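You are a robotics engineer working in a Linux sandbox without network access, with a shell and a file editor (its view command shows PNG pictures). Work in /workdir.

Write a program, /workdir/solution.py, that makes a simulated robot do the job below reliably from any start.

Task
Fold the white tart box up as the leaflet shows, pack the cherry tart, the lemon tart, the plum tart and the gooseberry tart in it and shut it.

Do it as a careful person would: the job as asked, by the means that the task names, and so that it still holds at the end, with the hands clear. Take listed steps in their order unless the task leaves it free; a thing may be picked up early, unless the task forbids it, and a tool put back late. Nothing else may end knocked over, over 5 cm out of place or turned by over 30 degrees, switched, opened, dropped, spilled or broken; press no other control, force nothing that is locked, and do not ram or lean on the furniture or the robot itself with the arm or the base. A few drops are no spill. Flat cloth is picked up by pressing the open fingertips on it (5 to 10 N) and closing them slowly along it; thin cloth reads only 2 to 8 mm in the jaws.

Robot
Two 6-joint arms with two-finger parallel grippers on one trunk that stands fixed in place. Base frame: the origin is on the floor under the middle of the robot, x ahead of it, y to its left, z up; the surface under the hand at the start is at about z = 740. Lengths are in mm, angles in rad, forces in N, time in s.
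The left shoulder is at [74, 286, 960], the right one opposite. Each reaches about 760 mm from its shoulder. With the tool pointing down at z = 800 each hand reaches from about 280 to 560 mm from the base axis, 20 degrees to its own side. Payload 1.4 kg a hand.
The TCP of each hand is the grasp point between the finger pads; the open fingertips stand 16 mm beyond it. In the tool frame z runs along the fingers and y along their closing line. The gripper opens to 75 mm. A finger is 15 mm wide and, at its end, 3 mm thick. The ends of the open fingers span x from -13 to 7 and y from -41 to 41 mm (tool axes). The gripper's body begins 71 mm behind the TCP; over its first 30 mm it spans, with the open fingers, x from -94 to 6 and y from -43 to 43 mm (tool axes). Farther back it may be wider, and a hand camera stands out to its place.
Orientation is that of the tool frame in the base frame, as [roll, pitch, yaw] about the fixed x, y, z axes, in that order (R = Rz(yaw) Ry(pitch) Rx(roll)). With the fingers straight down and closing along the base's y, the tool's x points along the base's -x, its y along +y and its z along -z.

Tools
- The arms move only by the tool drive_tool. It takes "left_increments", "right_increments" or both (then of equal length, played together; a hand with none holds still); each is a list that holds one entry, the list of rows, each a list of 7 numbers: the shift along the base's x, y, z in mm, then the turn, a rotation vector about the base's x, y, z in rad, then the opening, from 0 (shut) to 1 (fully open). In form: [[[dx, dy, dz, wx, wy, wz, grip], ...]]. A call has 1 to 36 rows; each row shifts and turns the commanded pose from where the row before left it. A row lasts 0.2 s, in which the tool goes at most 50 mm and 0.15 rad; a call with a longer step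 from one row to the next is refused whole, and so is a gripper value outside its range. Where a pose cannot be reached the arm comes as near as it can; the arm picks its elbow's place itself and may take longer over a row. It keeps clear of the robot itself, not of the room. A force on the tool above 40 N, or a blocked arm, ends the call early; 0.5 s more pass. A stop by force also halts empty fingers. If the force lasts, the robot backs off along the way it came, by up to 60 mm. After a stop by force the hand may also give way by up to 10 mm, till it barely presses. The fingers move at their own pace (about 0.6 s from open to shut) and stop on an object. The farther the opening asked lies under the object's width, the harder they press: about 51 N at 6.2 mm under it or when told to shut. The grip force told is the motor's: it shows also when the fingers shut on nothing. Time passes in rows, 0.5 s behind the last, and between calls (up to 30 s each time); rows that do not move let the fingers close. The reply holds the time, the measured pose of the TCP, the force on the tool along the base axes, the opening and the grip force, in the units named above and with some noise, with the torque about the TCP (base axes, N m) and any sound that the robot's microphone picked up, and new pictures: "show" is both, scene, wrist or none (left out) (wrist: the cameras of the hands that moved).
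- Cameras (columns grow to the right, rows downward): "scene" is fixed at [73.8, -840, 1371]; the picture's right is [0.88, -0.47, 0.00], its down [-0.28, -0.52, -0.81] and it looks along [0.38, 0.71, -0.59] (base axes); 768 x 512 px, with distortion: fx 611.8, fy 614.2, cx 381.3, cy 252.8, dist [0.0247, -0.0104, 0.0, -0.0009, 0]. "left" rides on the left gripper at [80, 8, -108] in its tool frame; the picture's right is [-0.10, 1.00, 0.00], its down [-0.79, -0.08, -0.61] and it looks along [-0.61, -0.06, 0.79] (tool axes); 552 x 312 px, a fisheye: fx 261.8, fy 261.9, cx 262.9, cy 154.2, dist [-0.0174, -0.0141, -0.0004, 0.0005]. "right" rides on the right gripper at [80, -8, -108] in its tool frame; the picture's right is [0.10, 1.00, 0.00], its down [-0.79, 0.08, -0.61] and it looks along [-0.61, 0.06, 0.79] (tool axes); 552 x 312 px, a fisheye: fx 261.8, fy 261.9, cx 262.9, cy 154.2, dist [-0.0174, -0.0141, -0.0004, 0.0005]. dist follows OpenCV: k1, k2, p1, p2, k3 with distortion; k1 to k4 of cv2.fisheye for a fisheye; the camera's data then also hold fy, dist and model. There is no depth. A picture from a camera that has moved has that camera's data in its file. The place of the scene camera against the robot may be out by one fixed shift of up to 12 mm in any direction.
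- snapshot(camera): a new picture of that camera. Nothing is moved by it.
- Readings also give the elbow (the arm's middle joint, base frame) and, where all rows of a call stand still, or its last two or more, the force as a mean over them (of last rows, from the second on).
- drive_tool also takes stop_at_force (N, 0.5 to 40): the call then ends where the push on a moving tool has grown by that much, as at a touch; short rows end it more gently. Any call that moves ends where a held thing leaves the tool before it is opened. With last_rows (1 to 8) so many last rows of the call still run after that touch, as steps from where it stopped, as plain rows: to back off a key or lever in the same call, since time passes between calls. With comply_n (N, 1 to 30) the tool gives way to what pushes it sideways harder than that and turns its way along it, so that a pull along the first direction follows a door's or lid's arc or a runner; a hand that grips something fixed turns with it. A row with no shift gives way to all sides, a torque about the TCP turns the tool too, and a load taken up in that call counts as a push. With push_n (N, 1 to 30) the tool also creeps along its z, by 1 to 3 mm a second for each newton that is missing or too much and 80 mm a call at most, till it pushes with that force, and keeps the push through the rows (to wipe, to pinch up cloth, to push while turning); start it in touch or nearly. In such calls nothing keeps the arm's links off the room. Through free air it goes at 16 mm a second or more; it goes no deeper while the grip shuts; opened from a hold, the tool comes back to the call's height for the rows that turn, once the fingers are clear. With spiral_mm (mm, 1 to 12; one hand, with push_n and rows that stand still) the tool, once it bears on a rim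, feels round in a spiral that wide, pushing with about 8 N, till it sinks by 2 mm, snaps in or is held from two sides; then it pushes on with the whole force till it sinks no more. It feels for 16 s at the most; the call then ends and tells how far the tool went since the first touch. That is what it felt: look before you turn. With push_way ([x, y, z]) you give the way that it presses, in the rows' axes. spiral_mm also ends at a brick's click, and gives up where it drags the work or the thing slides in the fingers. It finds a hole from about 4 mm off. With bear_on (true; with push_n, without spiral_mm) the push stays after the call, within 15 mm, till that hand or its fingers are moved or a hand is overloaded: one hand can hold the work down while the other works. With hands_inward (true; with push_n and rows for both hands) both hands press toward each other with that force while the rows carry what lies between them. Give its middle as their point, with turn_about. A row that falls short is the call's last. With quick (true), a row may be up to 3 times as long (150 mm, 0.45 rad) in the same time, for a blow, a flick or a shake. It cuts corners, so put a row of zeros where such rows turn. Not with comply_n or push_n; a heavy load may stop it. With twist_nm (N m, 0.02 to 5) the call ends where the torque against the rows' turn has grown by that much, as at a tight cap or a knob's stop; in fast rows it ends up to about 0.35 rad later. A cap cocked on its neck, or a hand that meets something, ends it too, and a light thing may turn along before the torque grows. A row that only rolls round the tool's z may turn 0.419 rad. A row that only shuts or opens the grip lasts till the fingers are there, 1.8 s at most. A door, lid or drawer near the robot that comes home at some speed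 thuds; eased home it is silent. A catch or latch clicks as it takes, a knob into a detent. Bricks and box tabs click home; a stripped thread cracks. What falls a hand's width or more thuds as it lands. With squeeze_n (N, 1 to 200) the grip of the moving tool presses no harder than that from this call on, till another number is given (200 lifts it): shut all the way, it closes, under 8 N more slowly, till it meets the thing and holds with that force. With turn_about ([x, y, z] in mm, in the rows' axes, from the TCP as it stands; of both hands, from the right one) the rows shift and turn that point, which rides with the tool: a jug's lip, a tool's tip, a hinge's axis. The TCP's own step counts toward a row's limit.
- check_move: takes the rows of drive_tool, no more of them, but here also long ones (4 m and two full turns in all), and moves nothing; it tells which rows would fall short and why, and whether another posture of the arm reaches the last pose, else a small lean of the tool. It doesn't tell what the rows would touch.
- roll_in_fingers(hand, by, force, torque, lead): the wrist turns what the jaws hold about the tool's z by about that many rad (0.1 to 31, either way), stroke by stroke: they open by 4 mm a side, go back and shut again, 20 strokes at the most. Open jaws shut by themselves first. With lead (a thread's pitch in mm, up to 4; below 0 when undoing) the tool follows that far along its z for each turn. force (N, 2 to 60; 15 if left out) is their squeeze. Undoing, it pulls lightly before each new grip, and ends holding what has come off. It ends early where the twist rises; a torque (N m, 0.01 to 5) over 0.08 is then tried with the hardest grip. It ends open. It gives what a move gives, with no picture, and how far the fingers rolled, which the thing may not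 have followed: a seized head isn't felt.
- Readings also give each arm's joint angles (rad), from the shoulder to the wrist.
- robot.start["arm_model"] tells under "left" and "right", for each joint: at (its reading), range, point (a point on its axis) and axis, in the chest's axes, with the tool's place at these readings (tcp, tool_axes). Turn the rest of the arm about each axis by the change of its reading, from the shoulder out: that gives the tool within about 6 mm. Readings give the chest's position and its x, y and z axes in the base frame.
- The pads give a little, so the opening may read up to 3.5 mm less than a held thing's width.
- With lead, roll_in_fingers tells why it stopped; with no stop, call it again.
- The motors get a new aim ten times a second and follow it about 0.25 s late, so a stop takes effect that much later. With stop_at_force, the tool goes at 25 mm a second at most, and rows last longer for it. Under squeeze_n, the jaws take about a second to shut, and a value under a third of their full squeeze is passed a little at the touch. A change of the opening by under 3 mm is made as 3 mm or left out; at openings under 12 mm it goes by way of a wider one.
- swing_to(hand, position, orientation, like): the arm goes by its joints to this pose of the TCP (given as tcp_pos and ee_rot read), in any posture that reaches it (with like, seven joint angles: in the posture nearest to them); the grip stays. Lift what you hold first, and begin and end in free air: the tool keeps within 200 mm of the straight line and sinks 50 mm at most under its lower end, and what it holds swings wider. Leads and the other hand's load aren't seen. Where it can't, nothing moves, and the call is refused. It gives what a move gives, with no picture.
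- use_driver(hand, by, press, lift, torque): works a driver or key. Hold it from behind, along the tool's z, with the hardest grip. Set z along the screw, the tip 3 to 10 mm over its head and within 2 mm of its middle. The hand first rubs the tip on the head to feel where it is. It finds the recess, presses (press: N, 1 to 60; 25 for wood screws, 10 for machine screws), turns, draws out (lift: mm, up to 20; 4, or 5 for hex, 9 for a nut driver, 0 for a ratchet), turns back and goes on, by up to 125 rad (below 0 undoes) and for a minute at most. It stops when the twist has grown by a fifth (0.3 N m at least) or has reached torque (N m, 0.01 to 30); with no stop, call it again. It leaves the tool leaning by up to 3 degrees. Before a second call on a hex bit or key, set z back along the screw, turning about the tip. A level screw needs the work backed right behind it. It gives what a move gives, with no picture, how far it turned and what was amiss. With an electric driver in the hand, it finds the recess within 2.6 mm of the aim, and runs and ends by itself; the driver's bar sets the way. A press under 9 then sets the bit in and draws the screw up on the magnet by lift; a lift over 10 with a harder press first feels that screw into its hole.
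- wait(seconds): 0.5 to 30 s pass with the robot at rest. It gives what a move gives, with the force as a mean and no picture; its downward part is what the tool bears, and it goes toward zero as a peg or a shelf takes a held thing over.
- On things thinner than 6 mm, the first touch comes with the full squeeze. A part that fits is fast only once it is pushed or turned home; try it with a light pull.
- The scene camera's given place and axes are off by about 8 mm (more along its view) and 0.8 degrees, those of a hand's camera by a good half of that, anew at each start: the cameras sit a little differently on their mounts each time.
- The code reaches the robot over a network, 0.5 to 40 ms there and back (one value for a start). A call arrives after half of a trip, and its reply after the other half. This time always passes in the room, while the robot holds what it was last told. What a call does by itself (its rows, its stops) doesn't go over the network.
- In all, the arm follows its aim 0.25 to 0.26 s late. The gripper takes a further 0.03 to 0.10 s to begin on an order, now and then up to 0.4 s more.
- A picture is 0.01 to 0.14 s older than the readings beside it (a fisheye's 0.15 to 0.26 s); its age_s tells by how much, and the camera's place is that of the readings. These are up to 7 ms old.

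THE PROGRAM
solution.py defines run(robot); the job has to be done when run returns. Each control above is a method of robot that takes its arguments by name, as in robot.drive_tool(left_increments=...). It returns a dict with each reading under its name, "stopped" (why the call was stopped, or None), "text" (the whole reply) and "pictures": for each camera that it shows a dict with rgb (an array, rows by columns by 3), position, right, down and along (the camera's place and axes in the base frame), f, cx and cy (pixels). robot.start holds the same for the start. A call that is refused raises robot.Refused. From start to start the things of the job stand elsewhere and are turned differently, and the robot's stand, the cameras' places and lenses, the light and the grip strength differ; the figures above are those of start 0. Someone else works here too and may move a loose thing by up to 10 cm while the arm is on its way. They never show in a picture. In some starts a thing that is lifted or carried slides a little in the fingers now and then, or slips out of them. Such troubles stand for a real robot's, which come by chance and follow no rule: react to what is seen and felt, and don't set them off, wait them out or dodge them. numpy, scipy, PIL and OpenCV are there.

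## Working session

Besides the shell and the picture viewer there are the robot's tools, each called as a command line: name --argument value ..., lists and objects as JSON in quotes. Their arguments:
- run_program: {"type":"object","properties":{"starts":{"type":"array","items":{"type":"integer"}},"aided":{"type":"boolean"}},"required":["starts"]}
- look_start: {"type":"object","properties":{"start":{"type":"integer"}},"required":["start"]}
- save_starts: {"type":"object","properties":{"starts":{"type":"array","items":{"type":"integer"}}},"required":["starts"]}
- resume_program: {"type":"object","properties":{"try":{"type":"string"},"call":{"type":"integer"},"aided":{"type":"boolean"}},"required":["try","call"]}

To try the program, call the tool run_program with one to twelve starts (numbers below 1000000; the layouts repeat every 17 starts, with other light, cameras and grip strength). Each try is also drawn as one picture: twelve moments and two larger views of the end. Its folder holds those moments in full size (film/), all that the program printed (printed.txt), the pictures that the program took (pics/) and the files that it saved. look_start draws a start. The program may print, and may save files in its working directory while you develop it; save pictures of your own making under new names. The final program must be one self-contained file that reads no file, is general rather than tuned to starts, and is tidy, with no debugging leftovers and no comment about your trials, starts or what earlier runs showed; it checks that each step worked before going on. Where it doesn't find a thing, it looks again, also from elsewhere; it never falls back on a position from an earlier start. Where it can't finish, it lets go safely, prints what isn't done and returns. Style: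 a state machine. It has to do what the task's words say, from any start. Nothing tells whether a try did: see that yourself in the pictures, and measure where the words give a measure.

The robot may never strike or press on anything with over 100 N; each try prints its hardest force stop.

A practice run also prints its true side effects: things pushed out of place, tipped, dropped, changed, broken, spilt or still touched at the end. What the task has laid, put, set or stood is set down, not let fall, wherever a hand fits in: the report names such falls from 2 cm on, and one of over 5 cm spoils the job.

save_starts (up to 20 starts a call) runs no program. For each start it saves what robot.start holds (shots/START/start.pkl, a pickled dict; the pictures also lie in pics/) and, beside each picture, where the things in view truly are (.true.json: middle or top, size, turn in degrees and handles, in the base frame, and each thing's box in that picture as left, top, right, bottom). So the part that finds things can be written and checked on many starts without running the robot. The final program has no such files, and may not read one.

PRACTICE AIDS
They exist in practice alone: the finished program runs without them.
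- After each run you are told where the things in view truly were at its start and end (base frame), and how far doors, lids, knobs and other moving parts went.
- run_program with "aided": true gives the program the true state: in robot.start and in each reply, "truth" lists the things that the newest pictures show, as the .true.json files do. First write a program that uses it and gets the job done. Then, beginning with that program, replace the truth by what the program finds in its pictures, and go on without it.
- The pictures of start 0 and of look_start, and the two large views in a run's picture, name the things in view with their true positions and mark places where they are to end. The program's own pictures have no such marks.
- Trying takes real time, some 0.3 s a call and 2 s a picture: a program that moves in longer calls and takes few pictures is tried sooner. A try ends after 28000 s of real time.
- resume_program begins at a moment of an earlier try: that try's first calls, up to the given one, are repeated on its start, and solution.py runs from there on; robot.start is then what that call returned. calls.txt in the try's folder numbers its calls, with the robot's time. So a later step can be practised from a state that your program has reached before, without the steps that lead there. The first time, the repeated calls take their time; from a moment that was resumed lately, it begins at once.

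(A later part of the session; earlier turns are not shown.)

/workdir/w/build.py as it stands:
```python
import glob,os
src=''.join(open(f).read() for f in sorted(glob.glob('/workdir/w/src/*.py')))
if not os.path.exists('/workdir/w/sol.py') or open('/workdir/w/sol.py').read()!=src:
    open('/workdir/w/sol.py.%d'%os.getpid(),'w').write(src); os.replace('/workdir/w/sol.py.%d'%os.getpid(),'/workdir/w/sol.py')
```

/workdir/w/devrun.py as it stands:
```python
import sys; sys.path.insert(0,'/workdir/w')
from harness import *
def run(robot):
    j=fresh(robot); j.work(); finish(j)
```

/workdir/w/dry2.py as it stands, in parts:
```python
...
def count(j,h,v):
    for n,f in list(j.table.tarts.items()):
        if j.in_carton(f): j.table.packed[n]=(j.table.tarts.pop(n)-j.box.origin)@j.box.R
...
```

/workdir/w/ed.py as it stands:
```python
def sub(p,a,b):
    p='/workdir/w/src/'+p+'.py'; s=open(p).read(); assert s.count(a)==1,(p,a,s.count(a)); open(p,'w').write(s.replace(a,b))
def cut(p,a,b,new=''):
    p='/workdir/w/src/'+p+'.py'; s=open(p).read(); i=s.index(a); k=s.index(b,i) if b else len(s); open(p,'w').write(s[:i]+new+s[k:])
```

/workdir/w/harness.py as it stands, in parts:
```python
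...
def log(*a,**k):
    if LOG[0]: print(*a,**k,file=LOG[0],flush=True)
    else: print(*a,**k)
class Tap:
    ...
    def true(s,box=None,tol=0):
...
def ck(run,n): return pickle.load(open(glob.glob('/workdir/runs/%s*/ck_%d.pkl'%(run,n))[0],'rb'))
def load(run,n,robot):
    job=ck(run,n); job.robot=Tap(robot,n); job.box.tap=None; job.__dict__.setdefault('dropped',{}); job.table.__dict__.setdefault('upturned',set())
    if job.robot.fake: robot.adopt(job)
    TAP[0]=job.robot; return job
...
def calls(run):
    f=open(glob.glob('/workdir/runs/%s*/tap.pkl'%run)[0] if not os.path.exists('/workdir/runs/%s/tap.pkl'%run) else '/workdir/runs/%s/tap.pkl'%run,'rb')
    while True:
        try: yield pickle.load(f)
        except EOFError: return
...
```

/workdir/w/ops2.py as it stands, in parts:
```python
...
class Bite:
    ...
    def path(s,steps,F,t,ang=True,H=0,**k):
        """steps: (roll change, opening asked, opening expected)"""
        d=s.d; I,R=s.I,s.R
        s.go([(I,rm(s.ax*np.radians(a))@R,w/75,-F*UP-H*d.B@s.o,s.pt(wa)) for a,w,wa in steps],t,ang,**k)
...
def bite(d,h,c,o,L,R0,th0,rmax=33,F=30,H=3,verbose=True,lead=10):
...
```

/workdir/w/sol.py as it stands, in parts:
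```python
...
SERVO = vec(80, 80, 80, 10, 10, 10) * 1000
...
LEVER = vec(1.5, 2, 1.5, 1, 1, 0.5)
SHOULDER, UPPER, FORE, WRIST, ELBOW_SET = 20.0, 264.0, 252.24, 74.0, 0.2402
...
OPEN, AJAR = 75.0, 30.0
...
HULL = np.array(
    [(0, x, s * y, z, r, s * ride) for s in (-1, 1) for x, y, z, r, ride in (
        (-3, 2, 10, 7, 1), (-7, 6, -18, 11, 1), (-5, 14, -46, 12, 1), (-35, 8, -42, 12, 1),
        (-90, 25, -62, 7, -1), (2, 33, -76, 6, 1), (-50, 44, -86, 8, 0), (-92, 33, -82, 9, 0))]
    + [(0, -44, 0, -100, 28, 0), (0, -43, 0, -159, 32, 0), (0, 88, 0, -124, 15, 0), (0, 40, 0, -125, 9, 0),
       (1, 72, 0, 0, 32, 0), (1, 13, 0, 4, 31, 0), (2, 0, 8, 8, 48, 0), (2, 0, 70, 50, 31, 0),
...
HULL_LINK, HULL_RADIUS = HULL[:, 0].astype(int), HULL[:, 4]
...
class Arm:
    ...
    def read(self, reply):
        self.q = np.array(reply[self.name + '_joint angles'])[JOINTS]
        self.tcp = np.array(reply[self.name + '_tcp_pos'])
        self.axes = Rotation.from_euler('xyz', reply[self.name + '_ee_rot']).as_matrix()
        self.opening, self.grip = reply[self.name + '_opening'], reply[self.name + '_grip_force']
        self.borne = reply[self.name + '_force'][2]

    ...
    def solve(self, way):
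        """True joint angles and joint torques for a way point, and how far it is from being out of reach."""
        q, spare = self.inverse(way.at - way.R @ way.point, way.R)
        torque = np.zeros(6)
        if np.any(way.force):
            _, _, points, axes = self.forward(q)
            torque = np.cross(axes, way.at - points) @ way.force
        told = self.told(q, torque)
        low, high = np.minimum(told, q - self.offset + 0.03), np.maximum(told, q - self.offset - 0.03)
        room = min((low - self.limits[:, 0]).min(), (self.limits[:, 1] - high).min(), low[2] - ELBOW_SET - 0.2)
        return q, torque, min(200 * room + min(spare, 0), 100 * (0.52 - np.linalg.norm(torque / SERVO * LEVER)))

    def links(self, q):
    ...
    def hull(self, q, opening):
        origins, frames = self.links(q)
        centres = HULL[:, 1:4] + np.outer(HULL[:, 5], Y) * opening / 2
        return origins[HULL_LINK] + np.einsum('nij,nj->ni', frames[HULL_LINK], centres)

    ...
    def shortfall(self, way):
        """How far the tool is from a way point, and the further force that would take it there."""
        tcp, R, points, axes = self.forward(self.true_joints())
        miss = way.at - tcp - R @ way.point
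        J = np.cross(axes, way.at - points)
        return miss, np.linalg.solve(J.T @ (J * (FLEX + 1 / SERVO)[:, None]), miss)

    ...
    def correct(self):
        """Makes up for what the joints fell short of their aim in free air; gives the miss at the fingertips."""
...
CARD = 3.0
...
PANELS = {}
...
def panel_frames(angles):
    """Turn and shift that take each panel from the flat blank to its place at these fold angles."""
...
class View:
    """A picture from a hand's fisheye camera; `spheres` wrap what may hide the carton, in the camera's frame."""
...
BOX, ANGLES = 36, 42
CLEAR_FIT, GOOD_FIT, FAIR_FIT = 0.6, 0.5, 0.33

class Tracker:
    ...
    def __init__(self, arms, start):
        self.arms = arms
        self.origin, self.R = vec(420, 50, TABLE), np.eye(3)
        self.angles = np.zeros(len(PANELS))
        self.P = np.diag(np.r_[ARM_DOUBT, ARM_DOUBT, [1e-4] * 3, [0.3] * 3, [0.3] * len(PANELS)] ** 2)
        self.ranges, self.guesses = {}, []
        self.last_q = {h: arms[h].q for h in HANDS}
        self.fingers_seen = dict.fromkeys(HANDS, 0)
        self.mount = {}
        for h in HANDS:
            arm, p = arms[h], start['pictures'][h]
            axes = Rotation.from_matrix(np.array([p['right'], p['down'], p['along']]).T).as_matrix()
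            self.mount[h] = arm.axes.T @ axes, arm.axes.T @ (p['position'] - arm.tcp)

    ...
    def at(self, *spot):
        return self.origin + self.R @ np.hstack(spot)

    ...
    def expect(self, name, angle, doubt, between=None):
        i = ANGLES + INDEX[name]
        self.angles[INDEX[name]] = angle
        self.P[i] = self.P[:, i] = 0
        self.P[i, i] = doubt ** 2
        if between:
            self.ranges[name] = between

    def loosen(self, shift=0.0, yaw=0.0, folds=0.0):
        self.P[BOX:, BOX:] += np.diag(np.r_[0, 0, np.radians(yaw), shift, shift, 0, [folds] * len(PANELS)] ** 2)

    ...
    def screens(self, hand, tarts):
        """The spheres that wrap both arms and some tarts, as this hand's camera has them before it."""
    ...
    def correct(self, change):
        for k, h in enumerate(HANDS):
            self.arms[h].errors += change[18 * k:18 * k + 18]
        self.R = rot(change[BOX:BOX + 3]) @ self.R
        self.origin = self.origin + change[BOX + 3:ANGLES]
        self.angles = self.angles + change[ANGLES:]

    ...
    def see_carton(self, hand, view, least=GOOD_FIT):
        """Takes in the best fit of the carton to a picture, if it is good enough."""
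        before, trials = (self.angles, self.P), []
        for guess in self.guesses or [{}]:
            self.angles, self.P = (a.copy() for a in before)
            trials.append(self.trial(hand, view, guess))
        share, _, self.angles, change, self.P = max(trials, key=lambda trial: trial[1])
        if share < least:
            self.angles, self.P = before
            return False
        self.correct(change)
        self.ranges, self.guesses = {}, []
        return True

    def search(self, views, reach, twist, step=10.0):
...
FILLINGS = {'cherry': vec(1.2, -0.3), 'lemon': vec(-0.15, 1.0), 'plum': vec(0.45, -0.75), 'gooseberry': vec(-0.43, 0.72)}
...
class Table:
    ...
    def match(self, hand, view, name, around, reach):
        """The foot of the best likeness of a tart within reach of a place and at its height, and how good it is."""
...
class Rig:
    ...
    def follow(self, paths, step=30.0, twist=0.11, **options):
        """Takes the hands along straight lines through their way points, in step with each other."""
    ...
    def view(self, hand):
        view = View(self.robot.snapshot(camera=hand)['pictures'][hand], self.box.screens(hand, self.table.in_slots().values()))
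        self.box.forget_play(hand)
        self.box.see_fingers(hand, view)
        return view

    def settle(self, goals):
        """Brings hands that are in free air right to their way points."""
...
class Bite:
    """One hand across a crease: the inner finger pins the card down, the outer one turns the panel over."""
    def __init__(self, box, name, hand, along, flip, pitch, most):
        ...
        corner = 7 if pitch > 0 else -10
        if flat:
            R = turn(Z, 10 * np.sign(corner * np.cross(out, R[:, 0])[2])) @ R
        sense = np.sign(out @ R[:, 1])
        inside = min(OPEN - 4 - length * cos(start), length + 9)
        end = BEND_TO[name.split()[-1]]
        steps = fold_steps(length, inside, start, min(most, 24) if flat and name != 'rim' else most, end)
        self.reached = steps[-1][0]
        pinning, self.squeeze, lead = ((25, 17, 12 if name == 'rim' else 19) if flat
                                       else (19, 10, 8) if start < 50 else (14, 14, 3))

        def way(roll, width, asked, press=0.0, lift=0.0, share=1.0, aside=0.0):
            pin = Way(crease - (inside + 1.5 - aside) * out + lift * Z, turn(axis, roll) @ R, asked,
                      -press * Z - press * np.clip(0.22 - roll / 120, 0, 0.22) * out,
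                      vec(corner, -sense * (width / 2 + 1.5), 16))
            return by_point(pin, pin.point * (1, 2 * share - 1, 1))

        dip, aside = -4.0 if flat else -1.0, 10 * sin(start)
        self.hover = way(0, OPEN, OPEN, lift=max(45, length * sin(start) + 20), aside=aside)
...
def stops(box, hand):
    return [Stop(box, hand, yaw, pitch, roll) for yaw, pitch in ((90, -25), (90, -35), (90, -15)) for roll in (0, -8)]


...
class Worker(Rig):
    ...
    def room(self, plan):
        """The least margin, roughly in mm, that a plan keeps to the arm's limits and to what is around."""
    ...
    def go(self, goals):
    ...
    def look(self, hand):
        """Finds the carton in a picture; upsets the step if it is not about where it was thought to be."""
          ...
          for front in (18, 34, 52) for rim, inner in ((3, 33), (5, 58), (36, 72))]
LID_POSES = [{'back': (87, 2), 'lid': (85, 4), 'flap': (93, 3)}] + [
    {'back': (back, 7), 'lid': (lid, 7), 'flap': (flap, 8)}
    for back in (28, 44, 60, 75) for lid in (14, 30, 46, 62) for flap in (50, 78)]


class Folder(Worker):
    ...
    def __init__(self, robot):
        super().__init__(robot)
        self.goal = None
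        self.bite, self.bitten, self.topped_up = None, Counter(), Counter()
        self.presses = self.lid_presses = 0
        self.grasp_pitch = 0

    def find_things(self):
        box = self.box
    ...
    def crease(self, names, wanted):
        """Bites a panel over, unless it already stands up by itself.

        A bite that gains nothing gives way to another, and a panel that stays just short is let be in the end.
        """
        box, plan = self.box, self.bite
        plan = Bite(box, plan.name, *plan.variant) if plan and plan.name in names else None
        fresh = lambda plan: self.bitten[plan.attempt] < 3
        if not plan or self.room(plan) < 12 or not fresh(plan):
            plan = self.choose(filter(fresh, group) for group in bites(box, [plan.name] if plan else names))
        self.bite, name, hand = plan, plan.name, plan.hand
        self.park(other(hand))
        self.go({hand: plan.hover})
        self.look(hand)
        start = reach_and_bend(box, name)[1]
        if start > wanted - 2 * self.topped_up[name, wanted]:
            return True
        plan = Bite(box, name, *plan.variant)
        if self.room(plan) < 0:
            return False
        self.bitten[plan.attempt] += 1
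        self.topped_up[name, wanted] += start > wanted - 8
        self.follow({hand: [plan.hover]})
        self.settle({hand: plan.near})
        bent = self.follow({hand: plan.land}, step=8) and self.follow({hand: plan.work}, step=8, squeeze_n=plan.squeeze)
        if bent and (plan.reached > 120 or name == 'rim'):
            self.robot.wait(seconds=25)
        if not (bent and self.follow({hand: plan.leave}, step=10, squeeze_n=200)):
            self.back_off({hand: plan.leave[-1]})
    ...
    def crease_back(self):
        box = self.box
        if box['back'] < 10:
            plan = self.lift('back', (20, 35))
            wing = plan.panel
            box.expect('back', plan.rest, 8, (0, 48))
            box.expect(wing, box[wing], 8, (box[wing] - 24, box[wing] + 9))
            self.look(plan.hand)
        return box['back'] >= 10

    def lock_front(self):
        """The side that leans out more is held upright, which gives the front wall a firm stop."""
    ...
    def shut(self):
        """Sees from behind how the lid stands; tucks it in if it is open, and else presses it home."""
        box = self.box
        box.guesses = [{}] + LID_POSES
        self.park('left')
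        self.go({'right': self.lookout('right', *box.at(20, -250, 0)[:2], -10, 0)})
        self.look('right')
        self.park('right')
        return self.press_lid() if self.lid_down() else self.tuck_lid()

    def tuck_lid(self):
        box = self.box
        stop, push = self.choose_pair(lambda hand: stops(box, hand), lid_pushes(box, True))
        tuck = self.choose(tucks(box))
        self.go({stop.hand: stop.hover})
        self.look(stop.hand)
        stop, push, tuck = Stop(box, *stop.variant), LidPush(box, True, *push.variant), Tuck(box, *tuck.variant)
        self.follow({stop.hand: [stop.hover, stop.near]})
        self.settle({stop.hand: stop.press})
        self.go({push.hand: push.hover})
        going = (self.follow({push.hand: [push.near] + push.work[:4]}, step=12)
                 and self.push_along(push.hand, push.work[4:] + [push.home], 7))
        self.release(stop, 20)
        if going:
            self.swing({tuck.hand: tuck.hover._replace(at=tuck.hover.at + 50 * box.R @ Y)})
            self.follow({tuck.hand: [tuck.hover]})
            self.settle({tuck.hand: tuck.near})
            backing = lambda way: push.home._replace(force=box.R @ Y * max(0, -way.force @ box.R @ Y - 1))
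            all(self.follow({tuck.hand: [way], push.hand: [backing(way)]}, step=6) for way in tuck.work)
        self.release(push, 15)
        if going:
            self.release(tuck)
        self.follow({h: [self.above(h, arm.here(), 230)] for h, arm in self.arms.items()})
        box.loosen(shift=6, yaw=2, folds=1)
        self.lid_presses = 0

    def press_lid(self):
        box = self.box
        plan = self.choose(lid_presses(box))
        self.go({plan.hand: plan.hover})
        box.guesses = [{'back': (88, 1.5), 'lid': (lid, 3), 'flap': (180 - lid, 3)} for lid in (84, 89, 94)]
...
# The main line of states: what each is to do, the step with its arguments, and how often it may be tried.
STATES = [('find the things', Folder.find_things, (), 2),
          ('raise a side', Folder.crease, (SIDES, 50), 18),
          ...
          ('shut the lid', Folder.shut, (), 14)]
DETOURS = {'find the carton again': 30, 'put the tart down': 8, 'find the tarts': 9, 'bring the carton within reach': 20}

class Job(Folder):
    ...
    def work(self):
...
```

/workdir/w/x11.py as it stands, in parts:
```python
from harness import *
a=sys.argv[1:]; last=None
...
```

resume_program --try "103_start111" --call 524 --aided true

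```text
start 111: the program ran to its end; ended at 1280 s after 85 calls; force stops 0; side effects: none; picture: runs/109_start111/film.png
truly, at the start (base frame, mm): white tart box middle [417.0, 9.0, 741.0], turned -163.0 degrees; cherry tart middle [307.0, 273.0, 750.0], turned 173.0 degrees; white tart box inside top [418.0, 8.0, 743.0], turned -163.0 degrees; lemon tart middle [459.0, 341.0, 750.0], turned -108.0 degrees; plum tart middle [340.0, -315.0, 750.0], turned 61.0 degrees; gooseberry tart middle [498.0, -465.0, 750.0], turned 66.0 degrees; white tart box right front ear middle [282.0, 85.0, 741.0], turned to -0.0 degrees (shut 90.0, open 0.0); white tart box wall top middle [375.0, 144.0, 741.0], turned to -0.0 degrees (shut 90.0, open 0.0); white tart box inner wall middle [367.0, 171.0, 741.0], turned to -0.0 degrees (shut 90.0, open 0.0); white tart box front wall middle [384.0, 116.0, 741.0], turned to -0.0 degrees (shut 90.0, open 0.0); white tart box right side middle [315.0, -23.0, 741.0], turned to -0.0 degrees (shut 90.0, open 0.0); white tart box left front ear middle [486.0, 148.0, 741.0], turned to -0.0 degrees (shut 90.0, open 0.0); white tart box right back ear middle [349.0, -129.0, 741.0], turned to 0.0 degrees (shut 90.0, open 0.0); white tart box right lid wing middle [391.0, -232.0, 741.0], turned to 0.0 degrees (shut 90.0, open 0.0); white tart box left side middle [520.0, 41.0, 741.0], turned to -0.0 degrees (shut 90.0, open 0.0); white tart box back wall middle [451.0, -98.0, 741.0], turned to -0.0 degrees (shut 90.0, open 0.0)
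truly, at the end (base frame, mm): white tart box middle [360.0, -15.0, 742.0], turned -177.0 degrees; cherry tart middle [307.0, 273.0, 750.0], turned 173.0 degrees; white tart box inside top [360.0, -16.0, 743.0], turned -177.0 degrees; lemon tart middle [459.0, 341.0, 750.0], turned -108.0 degrees; plum tart middle [396.0, -427.0, 750.0], turned 44.0 degrees; gooseberry tart middle [498.0, -465.0, 750.0], turned 66.0 degrees; white tart box left lid wing middle [467.0, -232.0, 742.0], turned to 0.1 degrees (shut 90.0, open 0.0); white tart box lid middle [370.0, -234.0, 741.0], turned to 0.0 degrees (shut 90.0, open 0.0); white tart box left back ear middle [417.0, -95.0, 767.0], turned to 89.8 degrees (shut 90.0, open 0.0); white tart box back wall middle [365.0, -127.0, 742.0], turned to -0.0 degrees (shut 90.0, open 0.0); white tart box lid flap middle [375.0, -336.0, 742.0], turned to 0.1 degrees (shut 90.0, open 0.0); white tart box right back ear middle [311.0, -100.0, 767.0], turned to 90.1 degrees (shut 90.0, open 0.0); white tart box right lid wing middle [274.0, -242.0, 742.0], turned to 0.1 degrees (shut 90.0, open 0.0); white tart box left side middle [442.0, -11.0, 767.0], turned to 89.2 degrees (shut 90.0, open 0.0); leaflet middle [713.0, -184.0, 873.0], turned -80.0 degrees; white tart box right side middle [278.0, -19.0, 767.0], turned to 89.1 degrees (shut 90.0, open 0.0)
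truly, parts that move: white tart box right front ear turns from 90 (shut) to 0 (open) degrees: -0 at the start, -0 to -0 on the way, -0 at the end; white tart box wall top turns from 90 (shut) to 0 (open) degrees: -0 at the start, -0 to -0 on the way, -0 at the end; white tart box inner wall turns from 90 (shut) to 0 (open) degrees: -0 at the start, -0 to -0 on the way, -0 at the end; white tart box front wall turns from 90 (shut) to 0 (open) degrees: -0 at the start, -0 to -0 on the way, -0 at the end; white tart box right side turns from 90 (shut) to 0 (open) degrees: -0 at the start, -0 to 89.1 on the way, 89.1 at the end; white tart box left front ear turns from 90 (shut) to 0 (open) degrees: -0 at the start, -0 to -0 on the way, -0 at the end; white tart box right back ear turns from 90 (shut) to 0 (open) degrees: 0 at the start, 0 to 90.1 on the way, 90.1 at the end; white tart box right lid wing turns from 90 (shut) to 0 (open) degrees: 0 at the start, 0 to 0.1 on the way, 0.1 at the end
```

```bash
grep RES /workdir/runs/109_start111/log.txt | sed 's/[A-Za-z]*=? //g' | cut -c1-170
```

```text
RES 0 19 534 roll 1.0 asked 52 angle 6.4 grip 17.0 open 63.0 (365 -16 y5) FW=6 short [-2.   1.2 -3.2]
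RES 1 19 545 roll 0.0 asked 52 angle 4.8 grip 15.9 open 63.7 (364 -16 y5) FW=5 short [-2.2  2.1 -1.2]
RES 2 19 556 roll 3.7 asked 52 angle 10.9 grip 11.8 open 65.3 (364 -17 y5) FW=11 short [-3.5  2.  -3. ]
RES 2 19 564 roll 3.7 asked 52 angle 9.2 grip 14.6 open 61.6 (363 -16 y5) FW=9 short [-3.8 -3.4 -3.2]
RES 3 19 575 roll 7.4 asked 52 angle 14.2 grip 13.7 open 63.2 (362 -17 y4) FW=14 short [-0.8 -0.3 -1.9]
RES 3 19 586 roll 7.4 asked 52 angle 13.8 grip 14.8 open 64.0 (361 -16 y4) FW=14 short [ 0.1 -1.7 -2.5]
RES 4 19 597 roll 11.1 asked 52 angle 0.1 grip 0.0 open 54.1 (361 -17 y4) short [ 1.6 -1.  -0.8]
RES 5 19 608 roll 14.8 asked 52 angle 0.1 grip 0.0 open 53.1 (361 -17 y3) short [ 2.2 -2.4 -0.5]
```

```bash
cd /workdir/w; cat > /workdir/solution.py <<'E'
import sys; sys.path.insert(0,'/workdir/w')
from harness import *
def trial(j,name,hand,variant,k,sq,mode):
    box=j.box; t=j.robot; arm=j.arms[hand]
    plan=Bite(box,name,*variant); j.go({hand:plan.hover}); j.look(hand); s0=box[name]; box.expect(name,0,1)
    plan=Bite(box,name,*variant)
    j.follow({hand:[plan.hover]}); j.settle({hand:plan.near})
    j.follow({hand:plan.land},step=8)
    W=plan.work[:11+k]
    if mode=='fast': W=W[:11]+W[-1:]
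    if mode=='wait': j.follow({hand:W[:6]},step=8,squeeze_n=sq); W=W[6:]
    j.follow({hand:W},step=20 if mode=='fast' else 8,squeeze_n=sq); w=W[-1]
    g,o=arm.grip,arm.opening; j.view(hand); log('RES',k,sq,mode,t.n,'start %.0f'%s0,'asked %.0f'%w.opening,'angle %.1f'%t.T[name]['now'],'grip',g,'open',o,t.true(),'short',arm.shortfall(w)[0])
    j.follow({hand:[w._replace(opening=OPEN)]*2+plan.leave[-4:]},step=10,squeeze_n=200); box.loosen(shift=5,yaw=2,folds=.5); box.expect(name,3,3)
def run(robot):
    j=load('103_start111',524,robot); v=j.bite.variant
    for sq,mode in ((13,''),(17,'wait'),(17,'fast'),(21,''),(25,''),(21,''),(25,''),(17,''),(17,'')): trial(j,'far wing','right',v,4,sq,mode)
E
```

```text
(no output)
```

resume_program --try "103_start111" --call 524 --aided true

```text
start 111: the program ran to its end; ended at 1302 s after 100 calls; force stops 0; side effects: none; picture: runs/110_start111/film.png
truly, at the start (base frame, mm): white tart box middle [417.0, 9.0, 741.0], turned -163.0 degrees; cherry tart middle [307.0, 273.0, 750.0], turned 173.0 degrees; white tart box inside top [418.0, 8.0, 743.0], turned -163.0 degrees; lemon tart middle [459.0, 341.0, 750.0], turned -108.0 degrees; plum tart middle [340.0, -315.0, 750.0], turned 61.0 degrees; gooseberry tart middle [498.0, -465.0, 750.0], turned 66.0 degrees; white tart box right front ear middle [282.0, 85.0, 741.0], turned to -0.0 degrees (shut 90.0, open 0.0); white tart box wall top middle [375.0, 144.0, 741.0], turned to -0.0 degrees (shut 90.0, open 0.0); white tart box inner wall middle [367.0, 171.0, 741.0], turned to -0.0 degrees (shut 90.0, open 0.0); white tart box front wall middle [384.0, 116.0, 741.0], turned to -0.0 degrees (shut 90.0, open 0.0); white tart box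 right side middle [315.0, -23.0, 741.0], turned to -0.0 degrees (shut 90.0, open 0.0); white tart box left front ear middle [486.0, 148.0, 741.0], turned to -0.0 degrees (shut 90.0, open 0.0); white tart box right back ear middle [349.0, -129.0, 741.0], turned to 0.0 degrees (shut 90.0, open 0.0); white tart box right lid wing middle [391.0, -232.0, 741.0], turned to 0.0 degrees (shut 90.0, open 0.0); white tart box left side middle [520.0, 41.0, 741.0], turned to -0.0 degrees (shut 90.0, open 0.0); white tart box back wall middle [451.0, -98.0, 741.0], turned to -0.0 degrees (shut 90.0, open 0.0)
truly, at the end (base frame, mm): white tart box middle [358.0, -12.0, 742.0], turned -178.0 degrees; cherry tart middle [307.0, 273.0, 750.0], turned 173.0 degrees; white tart box inside top [358.0, -14.0, 743.0], turned -178.0 degrees; lemon tart middle [459.0, 341.0, 750.0], turned -108.0 degrees; plum tart middle [396.0, -427.0, 750.0], turned 44.0 degrees; gooseberry tart middle [498.0, -465.0, 750.0], turned 66.0 degrees; white tart box left lid wing middle [461.0, -231.0, 746.0], turned to 11.7 degrees (shut 90.0, open 0.0); white tart box lid middle [364.0, -231.0, 741.0], turned to 0.0 degrees (shut 90.0, open 0.0); white tart box left back ear middle [413.0, -93.0, 767.0], turned to 89.8 degrees (shut 90.0, open 0.0); white tart box back wall middle [361.0, -124.0, 742.0], turned to -0.0 degrees (shut 90.0, open 0.0); white tart box lid flap middle [367.0, -333.0, 742.0], turned to 0.1 degrees (shut 90.0, open 0.0); white tart box right back ear middle [307.0, -96.0, 767.0], turned to 90.1 degrees (shut 90.0, open 0.0); white tart box right lid wing middle [268.0, -237.0, 742.0], turned to 0.1 degrees (shut 90.0, open 0.0); white tart box left side middle [440.0, -9.0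, 767.0], turned to 89.2 degrees (shut 90.0, open 0.0); leaflet middle [713.0, -184.0, 873.0], turned -80.0 degrees; white tart box right side middle [276.0, -14.0, 767.0], turned to 89.1 degrees (shut 90.0, open 0.0)
truly, parts that move: white tart box right front ear turns from 90 (shut) to 0 (open) degrees: -0 at the start, -0 to -0 on the way, -0 at the end; white tart box wall top turns from 90 (shut) to 0 (open) degrees: -0 at the start, -0 to -0 on the way, -0 at the end; white tart box inner wall turns from 90 (shut) to 0 (open) degrees: -0 at the start, -0 to -0 on the way, -0 at the end; white tart box front wall turns from 90 (shut) to 0 (open) degrees: -0 at the start, -0 to -0 on the way, -0 at the end; white tart box right side turns from 90 (shut) to 0 (open) degrees: -0 at the start, -0 to 89.1 on the way, 89.1 at the end; white tart box left front ear turns from 90 (shut) to 0 (open) degrees: -0 at the start, -0 to -0 on the way, -0 at the end; white tart box right back ear turns from 90 (shut) to 0 (open) degrees: 0 at the start, 0 to 90.1 on the way, 90.1 at the end; white tart box right lid wing turns from 90 (shut) to 0 (open) degrees: 0 at the start, 0 to 0.1 on the way, 0.1 at the end
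```

```bash
grep RES /workdir/runs/110_start111/log.txt | sed 's/[A-Za-z]*=? //g' | cut -c1-170
```

```text
RES 4 13  534 start 1 asked 52 angle 0.1 grip 0.0 open 53.8 (365 -16 y5) short [ 2.8 -1.  -0.7]
RES 4 17 wait 546 start 3 asked 52 angle 0.2 grip 0.1 open 53.0 (365 -16 y5) FW=0 short [ 1.8 -1.6 -0.8]
RES 4 17 fast 557 start 4 asked 52 angle 0.3 grip 0.0 open 52.6 (364 -16 y5) FW=0 short [3.4 0.5 0.2]
RES 4 21  568 start 3 asked 52 angle 21.2 grip 17.6 open 62.1 (363 -16 y5) FW=21 short [-2.6  0.6 -1.3]
RES 4 25  579 start 6 asked 52 angle 24.6 grip 10.5 open 53.9 (361 -15 y3) FW=25 short [-4.7  0.1 -0.6]
RES 4 21  590 start 7 asked 52 angle 27.8 grip 17.4 open 63.4 (360 -15 y3) FW=28 short [ 0.2 -0.2 -0.9]
RES 4 25  601 start 7 asked 52 angle 27.5 grip 10.9 open 54.2 (359 -14 y3) FW=28 short [-5.3  0.5 -0.2]
RES 4 17  612 start 8 asked 52 angle 30.4 grip 14.0 open 62.2 (359 -14 y2) FBE=90 FW=30 short [-2.4 -0.3 -1.8]
RES 4 17  623 start 8 asked 52 angle 31.5 grip 10.6 open 63.4 (358 -14 y2) FBE=90 FW=32 short [-2.8  0.9 -1.9]
```

```bash
cd /workdir/w; export OMP_NUM_THREADS=1 OPENBLAS_NUM_THREADS=1; cat > x32.py <<'E'
from harness import *
import re
for d in sorted(glob.glob('/workdir/runs/%s_start*'%sys.argv[1])):
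    L=open(d+'/log.txt').read().split('\n'); i=[k for k,l in enumerate(L) if 'shut the lid' in l][0]; n0=int(L[i].split()[0][1:]); j=pickle.load(open(d+'/ck_%d.pkl'%n0,'rb')); o=d[-3:]
    for k in range(i,len(L)):
        m=re.match(r'    #(\d+) l q(\S+)',L[k])
        if m and m[2].count('/')==2:
            _,hand,box,pic,T,fresh=pickle.load(open(d+'/look_%s.pkl'%m[1],'rb')); j.table.box=box; v=View(pic,box.screens(hand,[]))
            o+=' | %s true %.0f %.0f tart %.2f'%(max(m[2].split('/')),T['back']['now'],T['lid']['now'],max(j.table.match(hand,v,n,box.at(0,0,CARD),75)[1] for n in FILLINGS))
    print(o)
E
python x32.py 103
```

```text
103 | 0.90 true 87 86 tart 0.00 | 0.87 true 88 93 tart 0.00
104 | 0.87 true 87 87 tart 0.00 | 0.91 true 88 92 tart 0.00
105 | 0.90 true 87 86 tart 0.00 | 0.90 true 88 93 tart 0.00
106 | 0.88 true 87 86 tart 0.00 | 0.90 true 88 92 tart 0.00
107 | 0.86 true 87 87 tart 0.00 | 0.91 true 88 92 tart 0.00
108 | 0.56 true 43 12 tart 0.85 | 0.90 true 87 88 tart 0.00 | 0.90 true 87 92 tart 0.00
109 | 0.87 true 87 86 tart 0.00 | 0.87 true 88 92 tart 0.00
110 | 0.64 true 43 14 tart 0.90 | 0.90 true 87 86 tart 0.00 | 0.88 true 88 93 tart 0.00
111 | 0.90 true 87 86 tart 0.00 | 0.91 true 88 92 tart 0.00
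112 | 0.90 true 87 86 tart 0.00 | 0.87 true 88 93 tart 0.00
113 | 0.90 true 87 86 tart 0.00 | 0.84 true 88 93 tart 0.00
114 | 0.90 true 87 86 tart 0.00 | 0.92 true 88 93 tart 0.00
```

```bash
cd /workdir/runs; for d in 103_*; do awk -v d=$d '/^#/{s=$3" "$4" "$5" "$6} /room/{r=$0} /leant/{print d, "["s"]", r, $0}' $d/log.txt; done | sed 's/  */ /g' | cut -c1-260 | head -24
```

```text
103_start104 [raise the lid ] room 9 (left,45,-70,5,-28,15) (right,20) #565 >> the left forearm leant on something, up to 7 N
103_start104 [raise the lid ] room 9 (left,45,-70,5,-28,15) (right,20) #567 >> the left forearm leant on something, up to 6 N
103_start106 [raise the lid ] room 8 (left,45,-70,5,-28,15) (right,5) #779 >> the left forearm leant on something, up to 5 N
103_start106 [raise the lid ] room 8 (left,45,-70,5,-28,15) (right,5) #781 >> the left forearm leant on something, up to 5 N
103_start107 [raise the lid ] room 8 (left,45,-70,5,-28,15) (right,20) #689 >> the left forearm leant on something, up to 6 N
103_start107 [raise the lid ] room 8 (left,45,-70,5,-28,15) (right,20) #691 >> the left forearm leant on something, up to 6 N
103_start108 [raise the lid ] room 9 (left,45,-70,5,-28,15) (right,5) #659 >> the left forearm leant on something, up to 5 N
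103_start108 [raise the lid ] room 9 (left,45,-70,5,-28,15) (right,5) #661 >> the left forearm leant on something, up to 4 N
103_start110 [raise the lid ] room 8 (left,45,-70,5,-28,15) (right,5) #581 >> the left forearm leant on something, up to 5 N
103_start110 [raise the lid ] room 8 (left,45,-70,5,-28,15) (right,5) #583 >> the left forearm leant on something, up to 5 N
103_start111 [raise the lid ] room 8 (left,45,-70,5,-28,15) (right,20) #784 >> the left forearm leant on something, up to 8 N
103_start111 [raise the lid ] room 8 (left,45,-70,5,-28,15) (right,20) #786 >> the left forearm leant on something, up to 7 N
```

```bash
cd /workdir/w; export OMP_NUM_THREADS=1 OPENBLAS_NUM_THREADS=1; grep -A9 "raise the lid" /workdir/runs/103_start111/log.txt | cut -c1-160 | head -14; python x11.py 103s111 774 790 back lid flap near_wing | cut -c1-170; cat > x33.py <<'E'
from harness import *
j=ck('103_start111',int(sys.argv[1])); box=j.box
for n,name,k,r in calls('103_start111'):
    if n in (783,784,785,786):
        for a in j.arms.values(): a.read(r)
        L,R=[a.hull(a.q+a.offset,a.opening) for a in j.arms.values()]
        D=cdist(L,R)-HULL_RADIUS[:,None]-HULL_RADIUS; i,k2=np.unravel_index(D.argmin(),D.shape); print(n,'arms gap %.0f'%D.min(),HULL[i],HULL[k2])
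        T={t['name'].replace('white tart box','').strip():t for t in r.get('truth') or []}
        for p,Rr,t in zip(PANELS.values(),*panel_frames(box.angles)):
            c=((L-box.origin)@box.R-t)@Rr; away=np.linalg.norm(c-c.clip(p.outline.min(0),p.outline.max(0)),axis=-1)-HULL_RADIUS
            if n==784 and away.min()<12: print('   ',p.name,'%.0f'%away.min(),HULL[away.argmin()])
        print('   L in box',[((x-box.origin)@box.R).round().tolist() for x in L[-10:-3]])
E
python x33.py $(grep "raise the lid" /workdir/runs/103_start111/log.txt | head -1 | cut -d' ' -f1 | tr -d '#')
```

```text
#766 t1690 raise the lid
    room 8 (left,45,-70,5,-28,15) (right,20)
    #773 l q0.51 (359 -10 y4) d(+17 +7 +2.0) fr=89/88 in=91/98
    #784 >>  the left forearm leant on something, up to 8 N
    #786 >>  the left forearm leant on something, up to 7 N
    #794 l q0.70/0.69/0.72/0.76 (359 -8 y4) d(+17 +8 +1.3) in=91/98 ba=43/40 li=?/14
    #794 count_packed  c(310 280)d(+3 +7) l(468 350)d(+8 +9) g(520 -458)d(+22 +8) p(415 -421)d(+19 +6)
#794 t1762 pack the tarts
    room 20 (gooseberry,right,71,5,75) (gooseberry,right,-25,5,64)
    #801 spot_tart  c(310 280)d(+3 +7) l(468 350)d(+8 +9) p(415 -421)d(+19 +6) g(526 -457)d(+28 +8)
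774 l2 355,40,805 w0 F-1,-0,1 359,-8 y4 ba=23  
775 l2 354,40,767 w0 F1,-0,0  
776 l1 355,44,767 w0 F1,-1,-0  
777 l1 360,40,770 w0 F-1,0,-0  
778 l1 358,42,768 w0 F-0,0,-0  
779 l7 358,43,756 w0 F-0,-2,16 359,-8 y4 ba=24  
780 r1 263,-397,977 w75 F0,-0,-1  
781 r11 383,-332,899 w0 F-2,-0,-0 359,-8 y4 fl=45  
782 r2 383,-332,899 w0 F-0,0,0  
783 r36 362,-73,880 w0 F-0,-4,4 359,-8 y4 li=24 fl=45 NW=87  
784 r1 363,-72,878 w0 F-2,-9,10 359,-8 y4 li=25 fl=44 NW=87  
785 wait 360,-7 y4 li=25 fl=43 NW=86  
786 r19 378,-273,936 w0 F1,-0,-0 360,-7 y4 fl=45  
787 l12 358,43,833 w0 F-0,0,-2 359,-6 y4 li=11 fl=45  
788 r1 378,-274,936 w0 F0,-0,-1  
789 r10 261,-397,979 w75 F1,-0,1 359,-6 y4 ba=43  
790 r2 261,-397,979 w75 F1,0,0  
783 arms gap 41 [  0 -92 -33 -82   9   0] [ 0 -3  2 10  7  1]
   L in box [[13.0, 100.0, 173.0], [-27.0, 186.0, 77.0], [-12.0, 148.0, 102.0], [64.0, 61.0, 209.0], [22.0, 93.0, 182.0], [-2.0, 115.0, 244.0], [55.0, 68.0, 230.0]]
784 arms gap 41 [  0 -92 -33 -82   9   0] [ 0 -3  2 10  7  1]
    floor 1 [ 0 -3  2 10  7  1]
    front 3 [  0  -5  14 -46  12   1]
    rim -4 [  0  -5  14 -46  12   1]
    inner -4 [  0  -5  14 -46  12   1]
    far front ear 3 [  0  -5  14 -46  12   1]
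   L in box [[13.0, 100.0, 174.0], [-27.0, 186.0, 77.0], [-11.0, 148.0, 102.0], [64.0, 62.0, 210.0], [22.0, 94.0, 182.0], [-2.0, 115.0, 244.0], [55.0, 69.0, 231.0]]
785 arms gap 40 [  0 -92 -33 -82   9   0] [ 0 -3  2 10  7  1]
   L in box [[13.0, 101.0, 173.0], [-26.0, 187.0, 76.0], [-11.0, 149.0, 101.0], [64.0, 63.0, 209.0], [23.0, 95.0, 182.0], [-2.0, 117.0, 244.0], [55.0, 70.0, 230.0]]
786 arms gap 261 [  0 -92 -33 -82   9   0] [ 0 -3  2 10  7  1]
   L in box [[13.0, 101.0, 173.0], [-26.0, 187.0, 76.0], [-11.0, 149.0, 101.0], [64.0, 63.0, 209.0], [23.0, 95.0, 182.0], [-2.0, 117.0, 244.0], [55.0, 70.0, 230.0]]
```

```bash
cd /workdir/w; export OMP_NUM_THREADS=1 OPENBLAS_NUM_THREADS=1; cat > e2.py <<'E'
from ed import *
sub('d_plan',"""        pinning, self.squeeze, lead = ((25, 17, 12 if name == 'rim' else 19) if flat
                                       else (19, 10, 8) if start < 50 else (14, 14, 3))
""","""        pinning, self.squeeze, lead = (25, 20, min(19, inside - 4)) if flat else (19, 10, 8) if start < 50 else (14, 14, 3)
""")
sub('a_arm','''and how far it is from being out of reach."""''','''and how far it is from being out of reach.

        A nearly stretched arm follows its orders badly, and one that is told far beyond what it touches stops.
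        """''')
sub('a_arm',"""        room = min((low - self.limits[:, 0]).min(), (self.limits[:, 1] - high).min(), low[2] - ELBOW_SET - 0.2)
        return q, torque, min(200 * room + min(spare, 0), 100 * (0.52 - np.linalg.norm(torque / SERVO * LEVER)))
""","""        room = min(*200 * (low - self.limits[:, 0]), *200 * (self.limits[:, 1] - high), 60 * (low[2] - ELBOW_SET - 0.2))
        return q, torque, min(room + min(spare, 0), 100 * (0.52 - np.linalg.norm(torque / SERVO * LEVER)))
""")
sub('f_steps',"""        fresh = lambda plan: self.bitten[plan.attempt] < 3
""","""        fresh = lambda plan: self.bitten[plan.attempt] < 3 or self.cramped
""")
sub('f_steps',"""        if self.room(plan) < 0:
            return False
        self.bitten""","""        if self.room(plan) < 0 or not fresh(plan):
            return False
        self.bitten""")
sub('f_steps',"""LID_POSES = [{'back': (87, 2), 'lid': (85, 4), 'flap': (93, 3)}] + [
    {'back': (back, 7), 'lid': (lid, 7), 'flap': (flap, 8)}
    for back in (28, 44, 60, 75) for lid in (14, 30, 46, 62) for flap in (50, 78)]
""","""TUCKED = {'back': (87, 2), 'lid': (85, 4), 'flap': (93, 3)}
OPEN_LIDS = [{'back': (back, 7), 'lid': (lid, 7), 'flap': (flap, 8)}
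             for back in (28, 44, 60, 75) for lid in (14, 30, 46, 62) for flap in (50, 78)]
""")
sub('f_steps',"""        self.presses = self.lid_presses = 0
        self.grasp_pitch = 0
""","""        self.presses = self.lid_presses = 0
        self.tucked = False
        self.grasp_pitch = 0
""")
sub('f_steps',"""        box.guesses = [{}] + LID_POSES
""","""        box.guesses = [{}] + [TUCKED] * self.tucked + OPEN_LIDS
""")
sub('f_steps',"""        box.loosen(shift=6, yaw=2, folds=1)
        self.lid_presses = 0

    def press_lid(self):
        box = self.box
""","""        box.loosen(shift=6, yaw=2, folds=1)
        self.tucked, self.lid_presses = True, 0

    def press_lid(self):
        \"\"\"Presses the lid till it is seen to lie level; a tart that shows means that it is not down after all.\"\"\"
        box = self.box
""")
sub('f_steps',"""        self.look(plan.hand)
        if self.lid_presses and box['back'] + box['lid'] > 179 - 2 * self.lid_presses:
            return True
""","""        view = self.look(plan.hand)
        if any(self.table.match(plan.hand, view, name, box.at(0, 0, CARD), 75)[1] > 0.4 for name in FILLINGS):
            self.tucked = False
            box.expect('lid', 15, 20)
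            return False
        if self.lid_presses and box['back'] + box['lid'] > 179 - 2 * self.lid_presses and box.fit > SURE_FIT:
            return True
""")
sub('b_see',"CLEAR_FIT, GOOD_FIT, FAIR_FIT = 0.6, 0.5, 0.33","SURE_FIT, CLEAR_FIT, GOOD_FIT, FAIR_FIT = 0.68, 0.6, 0.5, 0.33")
sub('b_see',"""        self.correct(change)
        self.ranges, self.guesses = {}, []
        return True
""","""        self.correct(change)
        self.fit, self.ranges, self.guesses = share, {}, []
        return True
""")
sub('b_see',"""        self.ranges, self.guesses = {}, []
        self.last_q""","""        self.fit, self.ranges, self.guesses = 0.0, {}, []
        self.last_q""")
s=open('src/f_steps.py').read(); a=s.index('STATES = ['); b=s.index('DETOURS = ')
open('src/f_steps.py','w').write(s[:a]+s[a:b].replace(', 18)',', 30)')+s[b:])
E
python e2.py; grep -n "LID_POSES" src/*.py *.py | grep -v "^sol.py\|^e2" ; sed -n '/^STATES/,/^DETOURS/p' src/f_steps.py; cat dry2.py | head -60
```

```text
STATES = [('find the things', Folder.find_things, (), 2),
          ('raise a side', Folder.crease, (SIDES, 50), 30),
          *[('raise the ' + name, Folder.raise_side, (name,), 30) for name in SIDES],
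          *[('fold in the ' + name, Folder.fold_ear, (name,), 6) for name in EARS],
          ('crease the inner wall', Folder.crease, (['rim'], 58), 30),
          ('raise the front wall', Folder.raise_front, (), 6),
          ('lock the front wall', Folder.lock_front, (), 6),
          *[('fold the ' + name, Folder.crease, ([name], 83), 30) for name in WINGS],
          ('fold the flap', Folder.crease, (['flap'], 45), 30),
          ('crease the back wall', Folder.crease_back, (), 6),
          ('raise the lid', Folder.raise_lid, (), 5),
          ('pack the tarts', Folder.pack, (), 36),
          ('shut the lid', Folder.shut, (), 14)]
DETOURS = {'find the carton again': 30, 'put the tart down': 8, 'find the tarts': 9, 'bring the carton within reach': 20}
import sys; sys.path.insert(0,'/workdir/w')
from harness import *
import json
os.chdir('/tmp')
class Fake:
    Refused=Exception
    def __init__(s,n):
        s.start=pickle.load(open(f'/workdir/shots/{n}/start.pkl','rb')); s.start['truth']=json.load(open(f'/workdir/shots/{n}/pics/000_scene.true.json'))['things']; s.start.update(stopped=None,text='')
        s.arms={h:Arm(h,s.start) for h in HANDS}; s.r=dict(s.start); s.worst={}; s.rows=0; s.calls=0
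    def adopt(s,job):
        for h in HANDS: s.arms[h].command=job.arms[h].command
    def snapshot(s,camera): return {k:s.start[k] for k in ('pictures','truth')}
    def check_move(s,**k): return dict(s.r,text='fine')
    def wait(s,**k): return s.r
    def drive_tool(s,**k):
        s.calls+=1; s.r=dict(s.r); n=max(len(v[0]) for kk,v in k.items() if kk.endswith('increments')); s.rows+=n; assert n<=36
        for i in range(n):
            for h,a in s.arms.items():
                if h+'_increments' in k:
                    r=np.array(k[h+'_increments'][0][i]); assert np.linalg.norm(r[:3])<=50 and np.linalg.norm(r[3:6])<=0.15,r
                    a.command=a.command[0]+r[:3],rot(r[3:6])@a.command[1]; a.opening=max(2.3,75*r[6])
                a.q,spare=a.inverse(*a.command); m=min((a.q-a.limits[:,0]).min(),(a.limits[:,1]-a.q).min())
                if spare<0 or m<0: s.flag('reach '+h,min(spare,m*200))
            H=[a.hull(a.q,a.opening) for a in s.arms.values()]; g=(np.linalg.norm(H[0][:,None]-H[1],axis=2)-HULL_RADIUS-HULL_RADIUS[:,None]).min()
            if g<8: s.flag('gap',g)
        for h,a in s.arms.items():
            q=np.zeros(7); q[JOINTS]=a.q; s.r.update({h+'_joint angles':q,h+'_tcp_pos':a.command[0],h+'_ee_rot':Rotation.from_matrix(a.command[1]).as_euler('xyz'),h+'_opening':a.opening})
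        if s.worst: print('  !call',s.calls,{k:round(v) for k,v in s.worst.items()},[a.command[0].round().tolist() for a in s.arms.values()]); s.worst={}
        return s.r
    def flag(s,k,v): s.worst[k]=min(s.worst.get(k,99),v)
def things(j):
    T={}
    for c in ('scene','left','right'):
        for t in json.load(open(f'/workdir/shots/{j.robot.robot.k}/pics/000_{c}.true.json'))['things']: T[t['name']]=t
    b=T['white tart box']; j.box.R=turn(Z,b['yaw']-180); j.box.origin=vec(*b['centre'][:2],740)-j.box.R[:,1]*1.8; j.carton_seen=True
    j.table.tarts={n:vec(*T[n+' tart']['centre'][:2],740) for n in FILLINGS}; c=j.table.cells
    j.table.edge=float(os.environ.get('EDGE',{10:312,11:320}.get(j.robot.robot.k,176))); j.table.bare[:]=(c[...,0]>min(b['centre'][0]-150,220))&(np.abs(c[...,1])<600)
    j.table.white[:]=(c[...,0]>b['centre'][0]+200)&(np.abs(c[...,1]-b['centre'][1]+70)<200); j.table.bare&=~j.table.white
    under=(cdist(c.reshape(-1,3),j.box.marks()).min(1)<30).reshape(c.shape[:2]); j.table.bare&=~under
def look(j,hand,view=None):
    for n,(a,d) in (j.box.guesses or [{}])[0].items(): j.box.expect(n,a,d)
    for n in j.box.ranges:
        if j.box[n]>60 and n!='inner' and 'ear' not in n: j.box.expect(n,86 if 'wing' in n else 77 if 'side' in n else 58,1)
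    if j.stage==len(STATES)-1 and j.tries['shut the lid']>1: j.box.expect('lid',92,1); j.box.expect('back',88,1); j.box.expect('flap',90,1)
    j.box.ranges,j.box.guesses={},[]
def count(j,h,v):
    for n,f in list(j.table.tarts.items()):
        if j.in_carton(f): j.table.packed[n]=(j.table.tarts.pop(n)-j.box.origin)@j.box.R
_ft=Worker.find_tarts
def ft(j,chart=False):
    for x,y,yaw,pitch in TABLE_LOOKOUTS: j.go({h:j.lookout(h,x,y*a.side,yaw,pitch) for h,a in j.arms.items()})
Worker.survey=lambda j,*a:things(j); Worker.look=look; Worker.find_tarts=ft; Worker.spot_tart=lambda *a:0; Worker.count_packed=count; Rig.view=lambda *a:None
Tracker.see_carton=lambda *a:True; Folder.grip_point=lambda *a:GRIP; Folder.check_grip=lambda *a:None; Arm.correct=lambda s:0
_f=Fake.__init__
def init(s,n): _f(s,n); s.k=n
Fake.__init__=init; Fake.Refused=KeyboardInterrupt
if __name__=='__main__':
    for n in sys.argv[1:] or [14]:
        f=Fake(int(n)); t=time.time(); j=fresh(f); j.work()
        print(n,'dry done',f.calls,'calls',f.rows,'rows %.0f s'%(time.time()-t))
```

```bash
cd /workdir/w; export OMP_NUM_THREADS=1 OPENBLAS_NUM_THREADS=1; sed -i "s/^    j.box.ranges,j.box.guesses={},\[\]/    j.box.fit,j.box.ranges,j.box.guesses=1,{},[]/; s/^_f=Fake.__init__/Table.match=lambda *a:(a[4],0)\n_f=Fake.__init__/" dry2.py; (python dry2.py 0 1 2 3 4 5 6 7 8 > /tmp/d1.txt 2>&1 &  python dry2.py 9 10 11 12 13 14 15 16 > /tmp/d2.txt 2>&1; wait); cat /tmp/d1.txt /tmp/d2.txt | grep -E "!call|NO PLAN|UPSET|Stopped|Error|dry done|NO ROUTE" | cut -c1-160
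```

```text
0 dry done 658 calls 4903 rows 13 s
1 dry done 663 calls 4853 rows 20 s
2 dry done 685 calls 4951 rows 22 s
3 dry done 666 calls 4888 rows 14 s
4 dry done 719 calls 5150 rows 25 s
5 dry done 681 calls 5023 rows 17 s
6 dry done 670 calls 4880 rows 21 s
7 dry done 669 calls 4902 rows 15 s
8 dry done 691 calls 5024 rows 22 s
9 dry done 669 calls 4896 rows 14 s
10 dry done 686 calls 5150 rows 17 s
11 dry done 652 calls 4847 rows 16 s
12 dry done 714 calls 5114 rows 29 s
13 dry done 644 calls 4769 rows 14 s
14 dry done 670 calls 4906 rows 19 s
15 dry done 643 calls 4772 rows 18 s
16 dry done 669 calls 4935 rows 18 s
```

```bash
cd /workdir/w; cat /tmp/d1.txt /tmp/d2.txt | grep -E "room [0-7] " | sed 's/  */ /g' | cut -c1-90 | sort | uniq -c | sort -rn | head -20; cp devrun.py /workdir/solution.py; cp -r src src_old7
```

```text
(no output)
```

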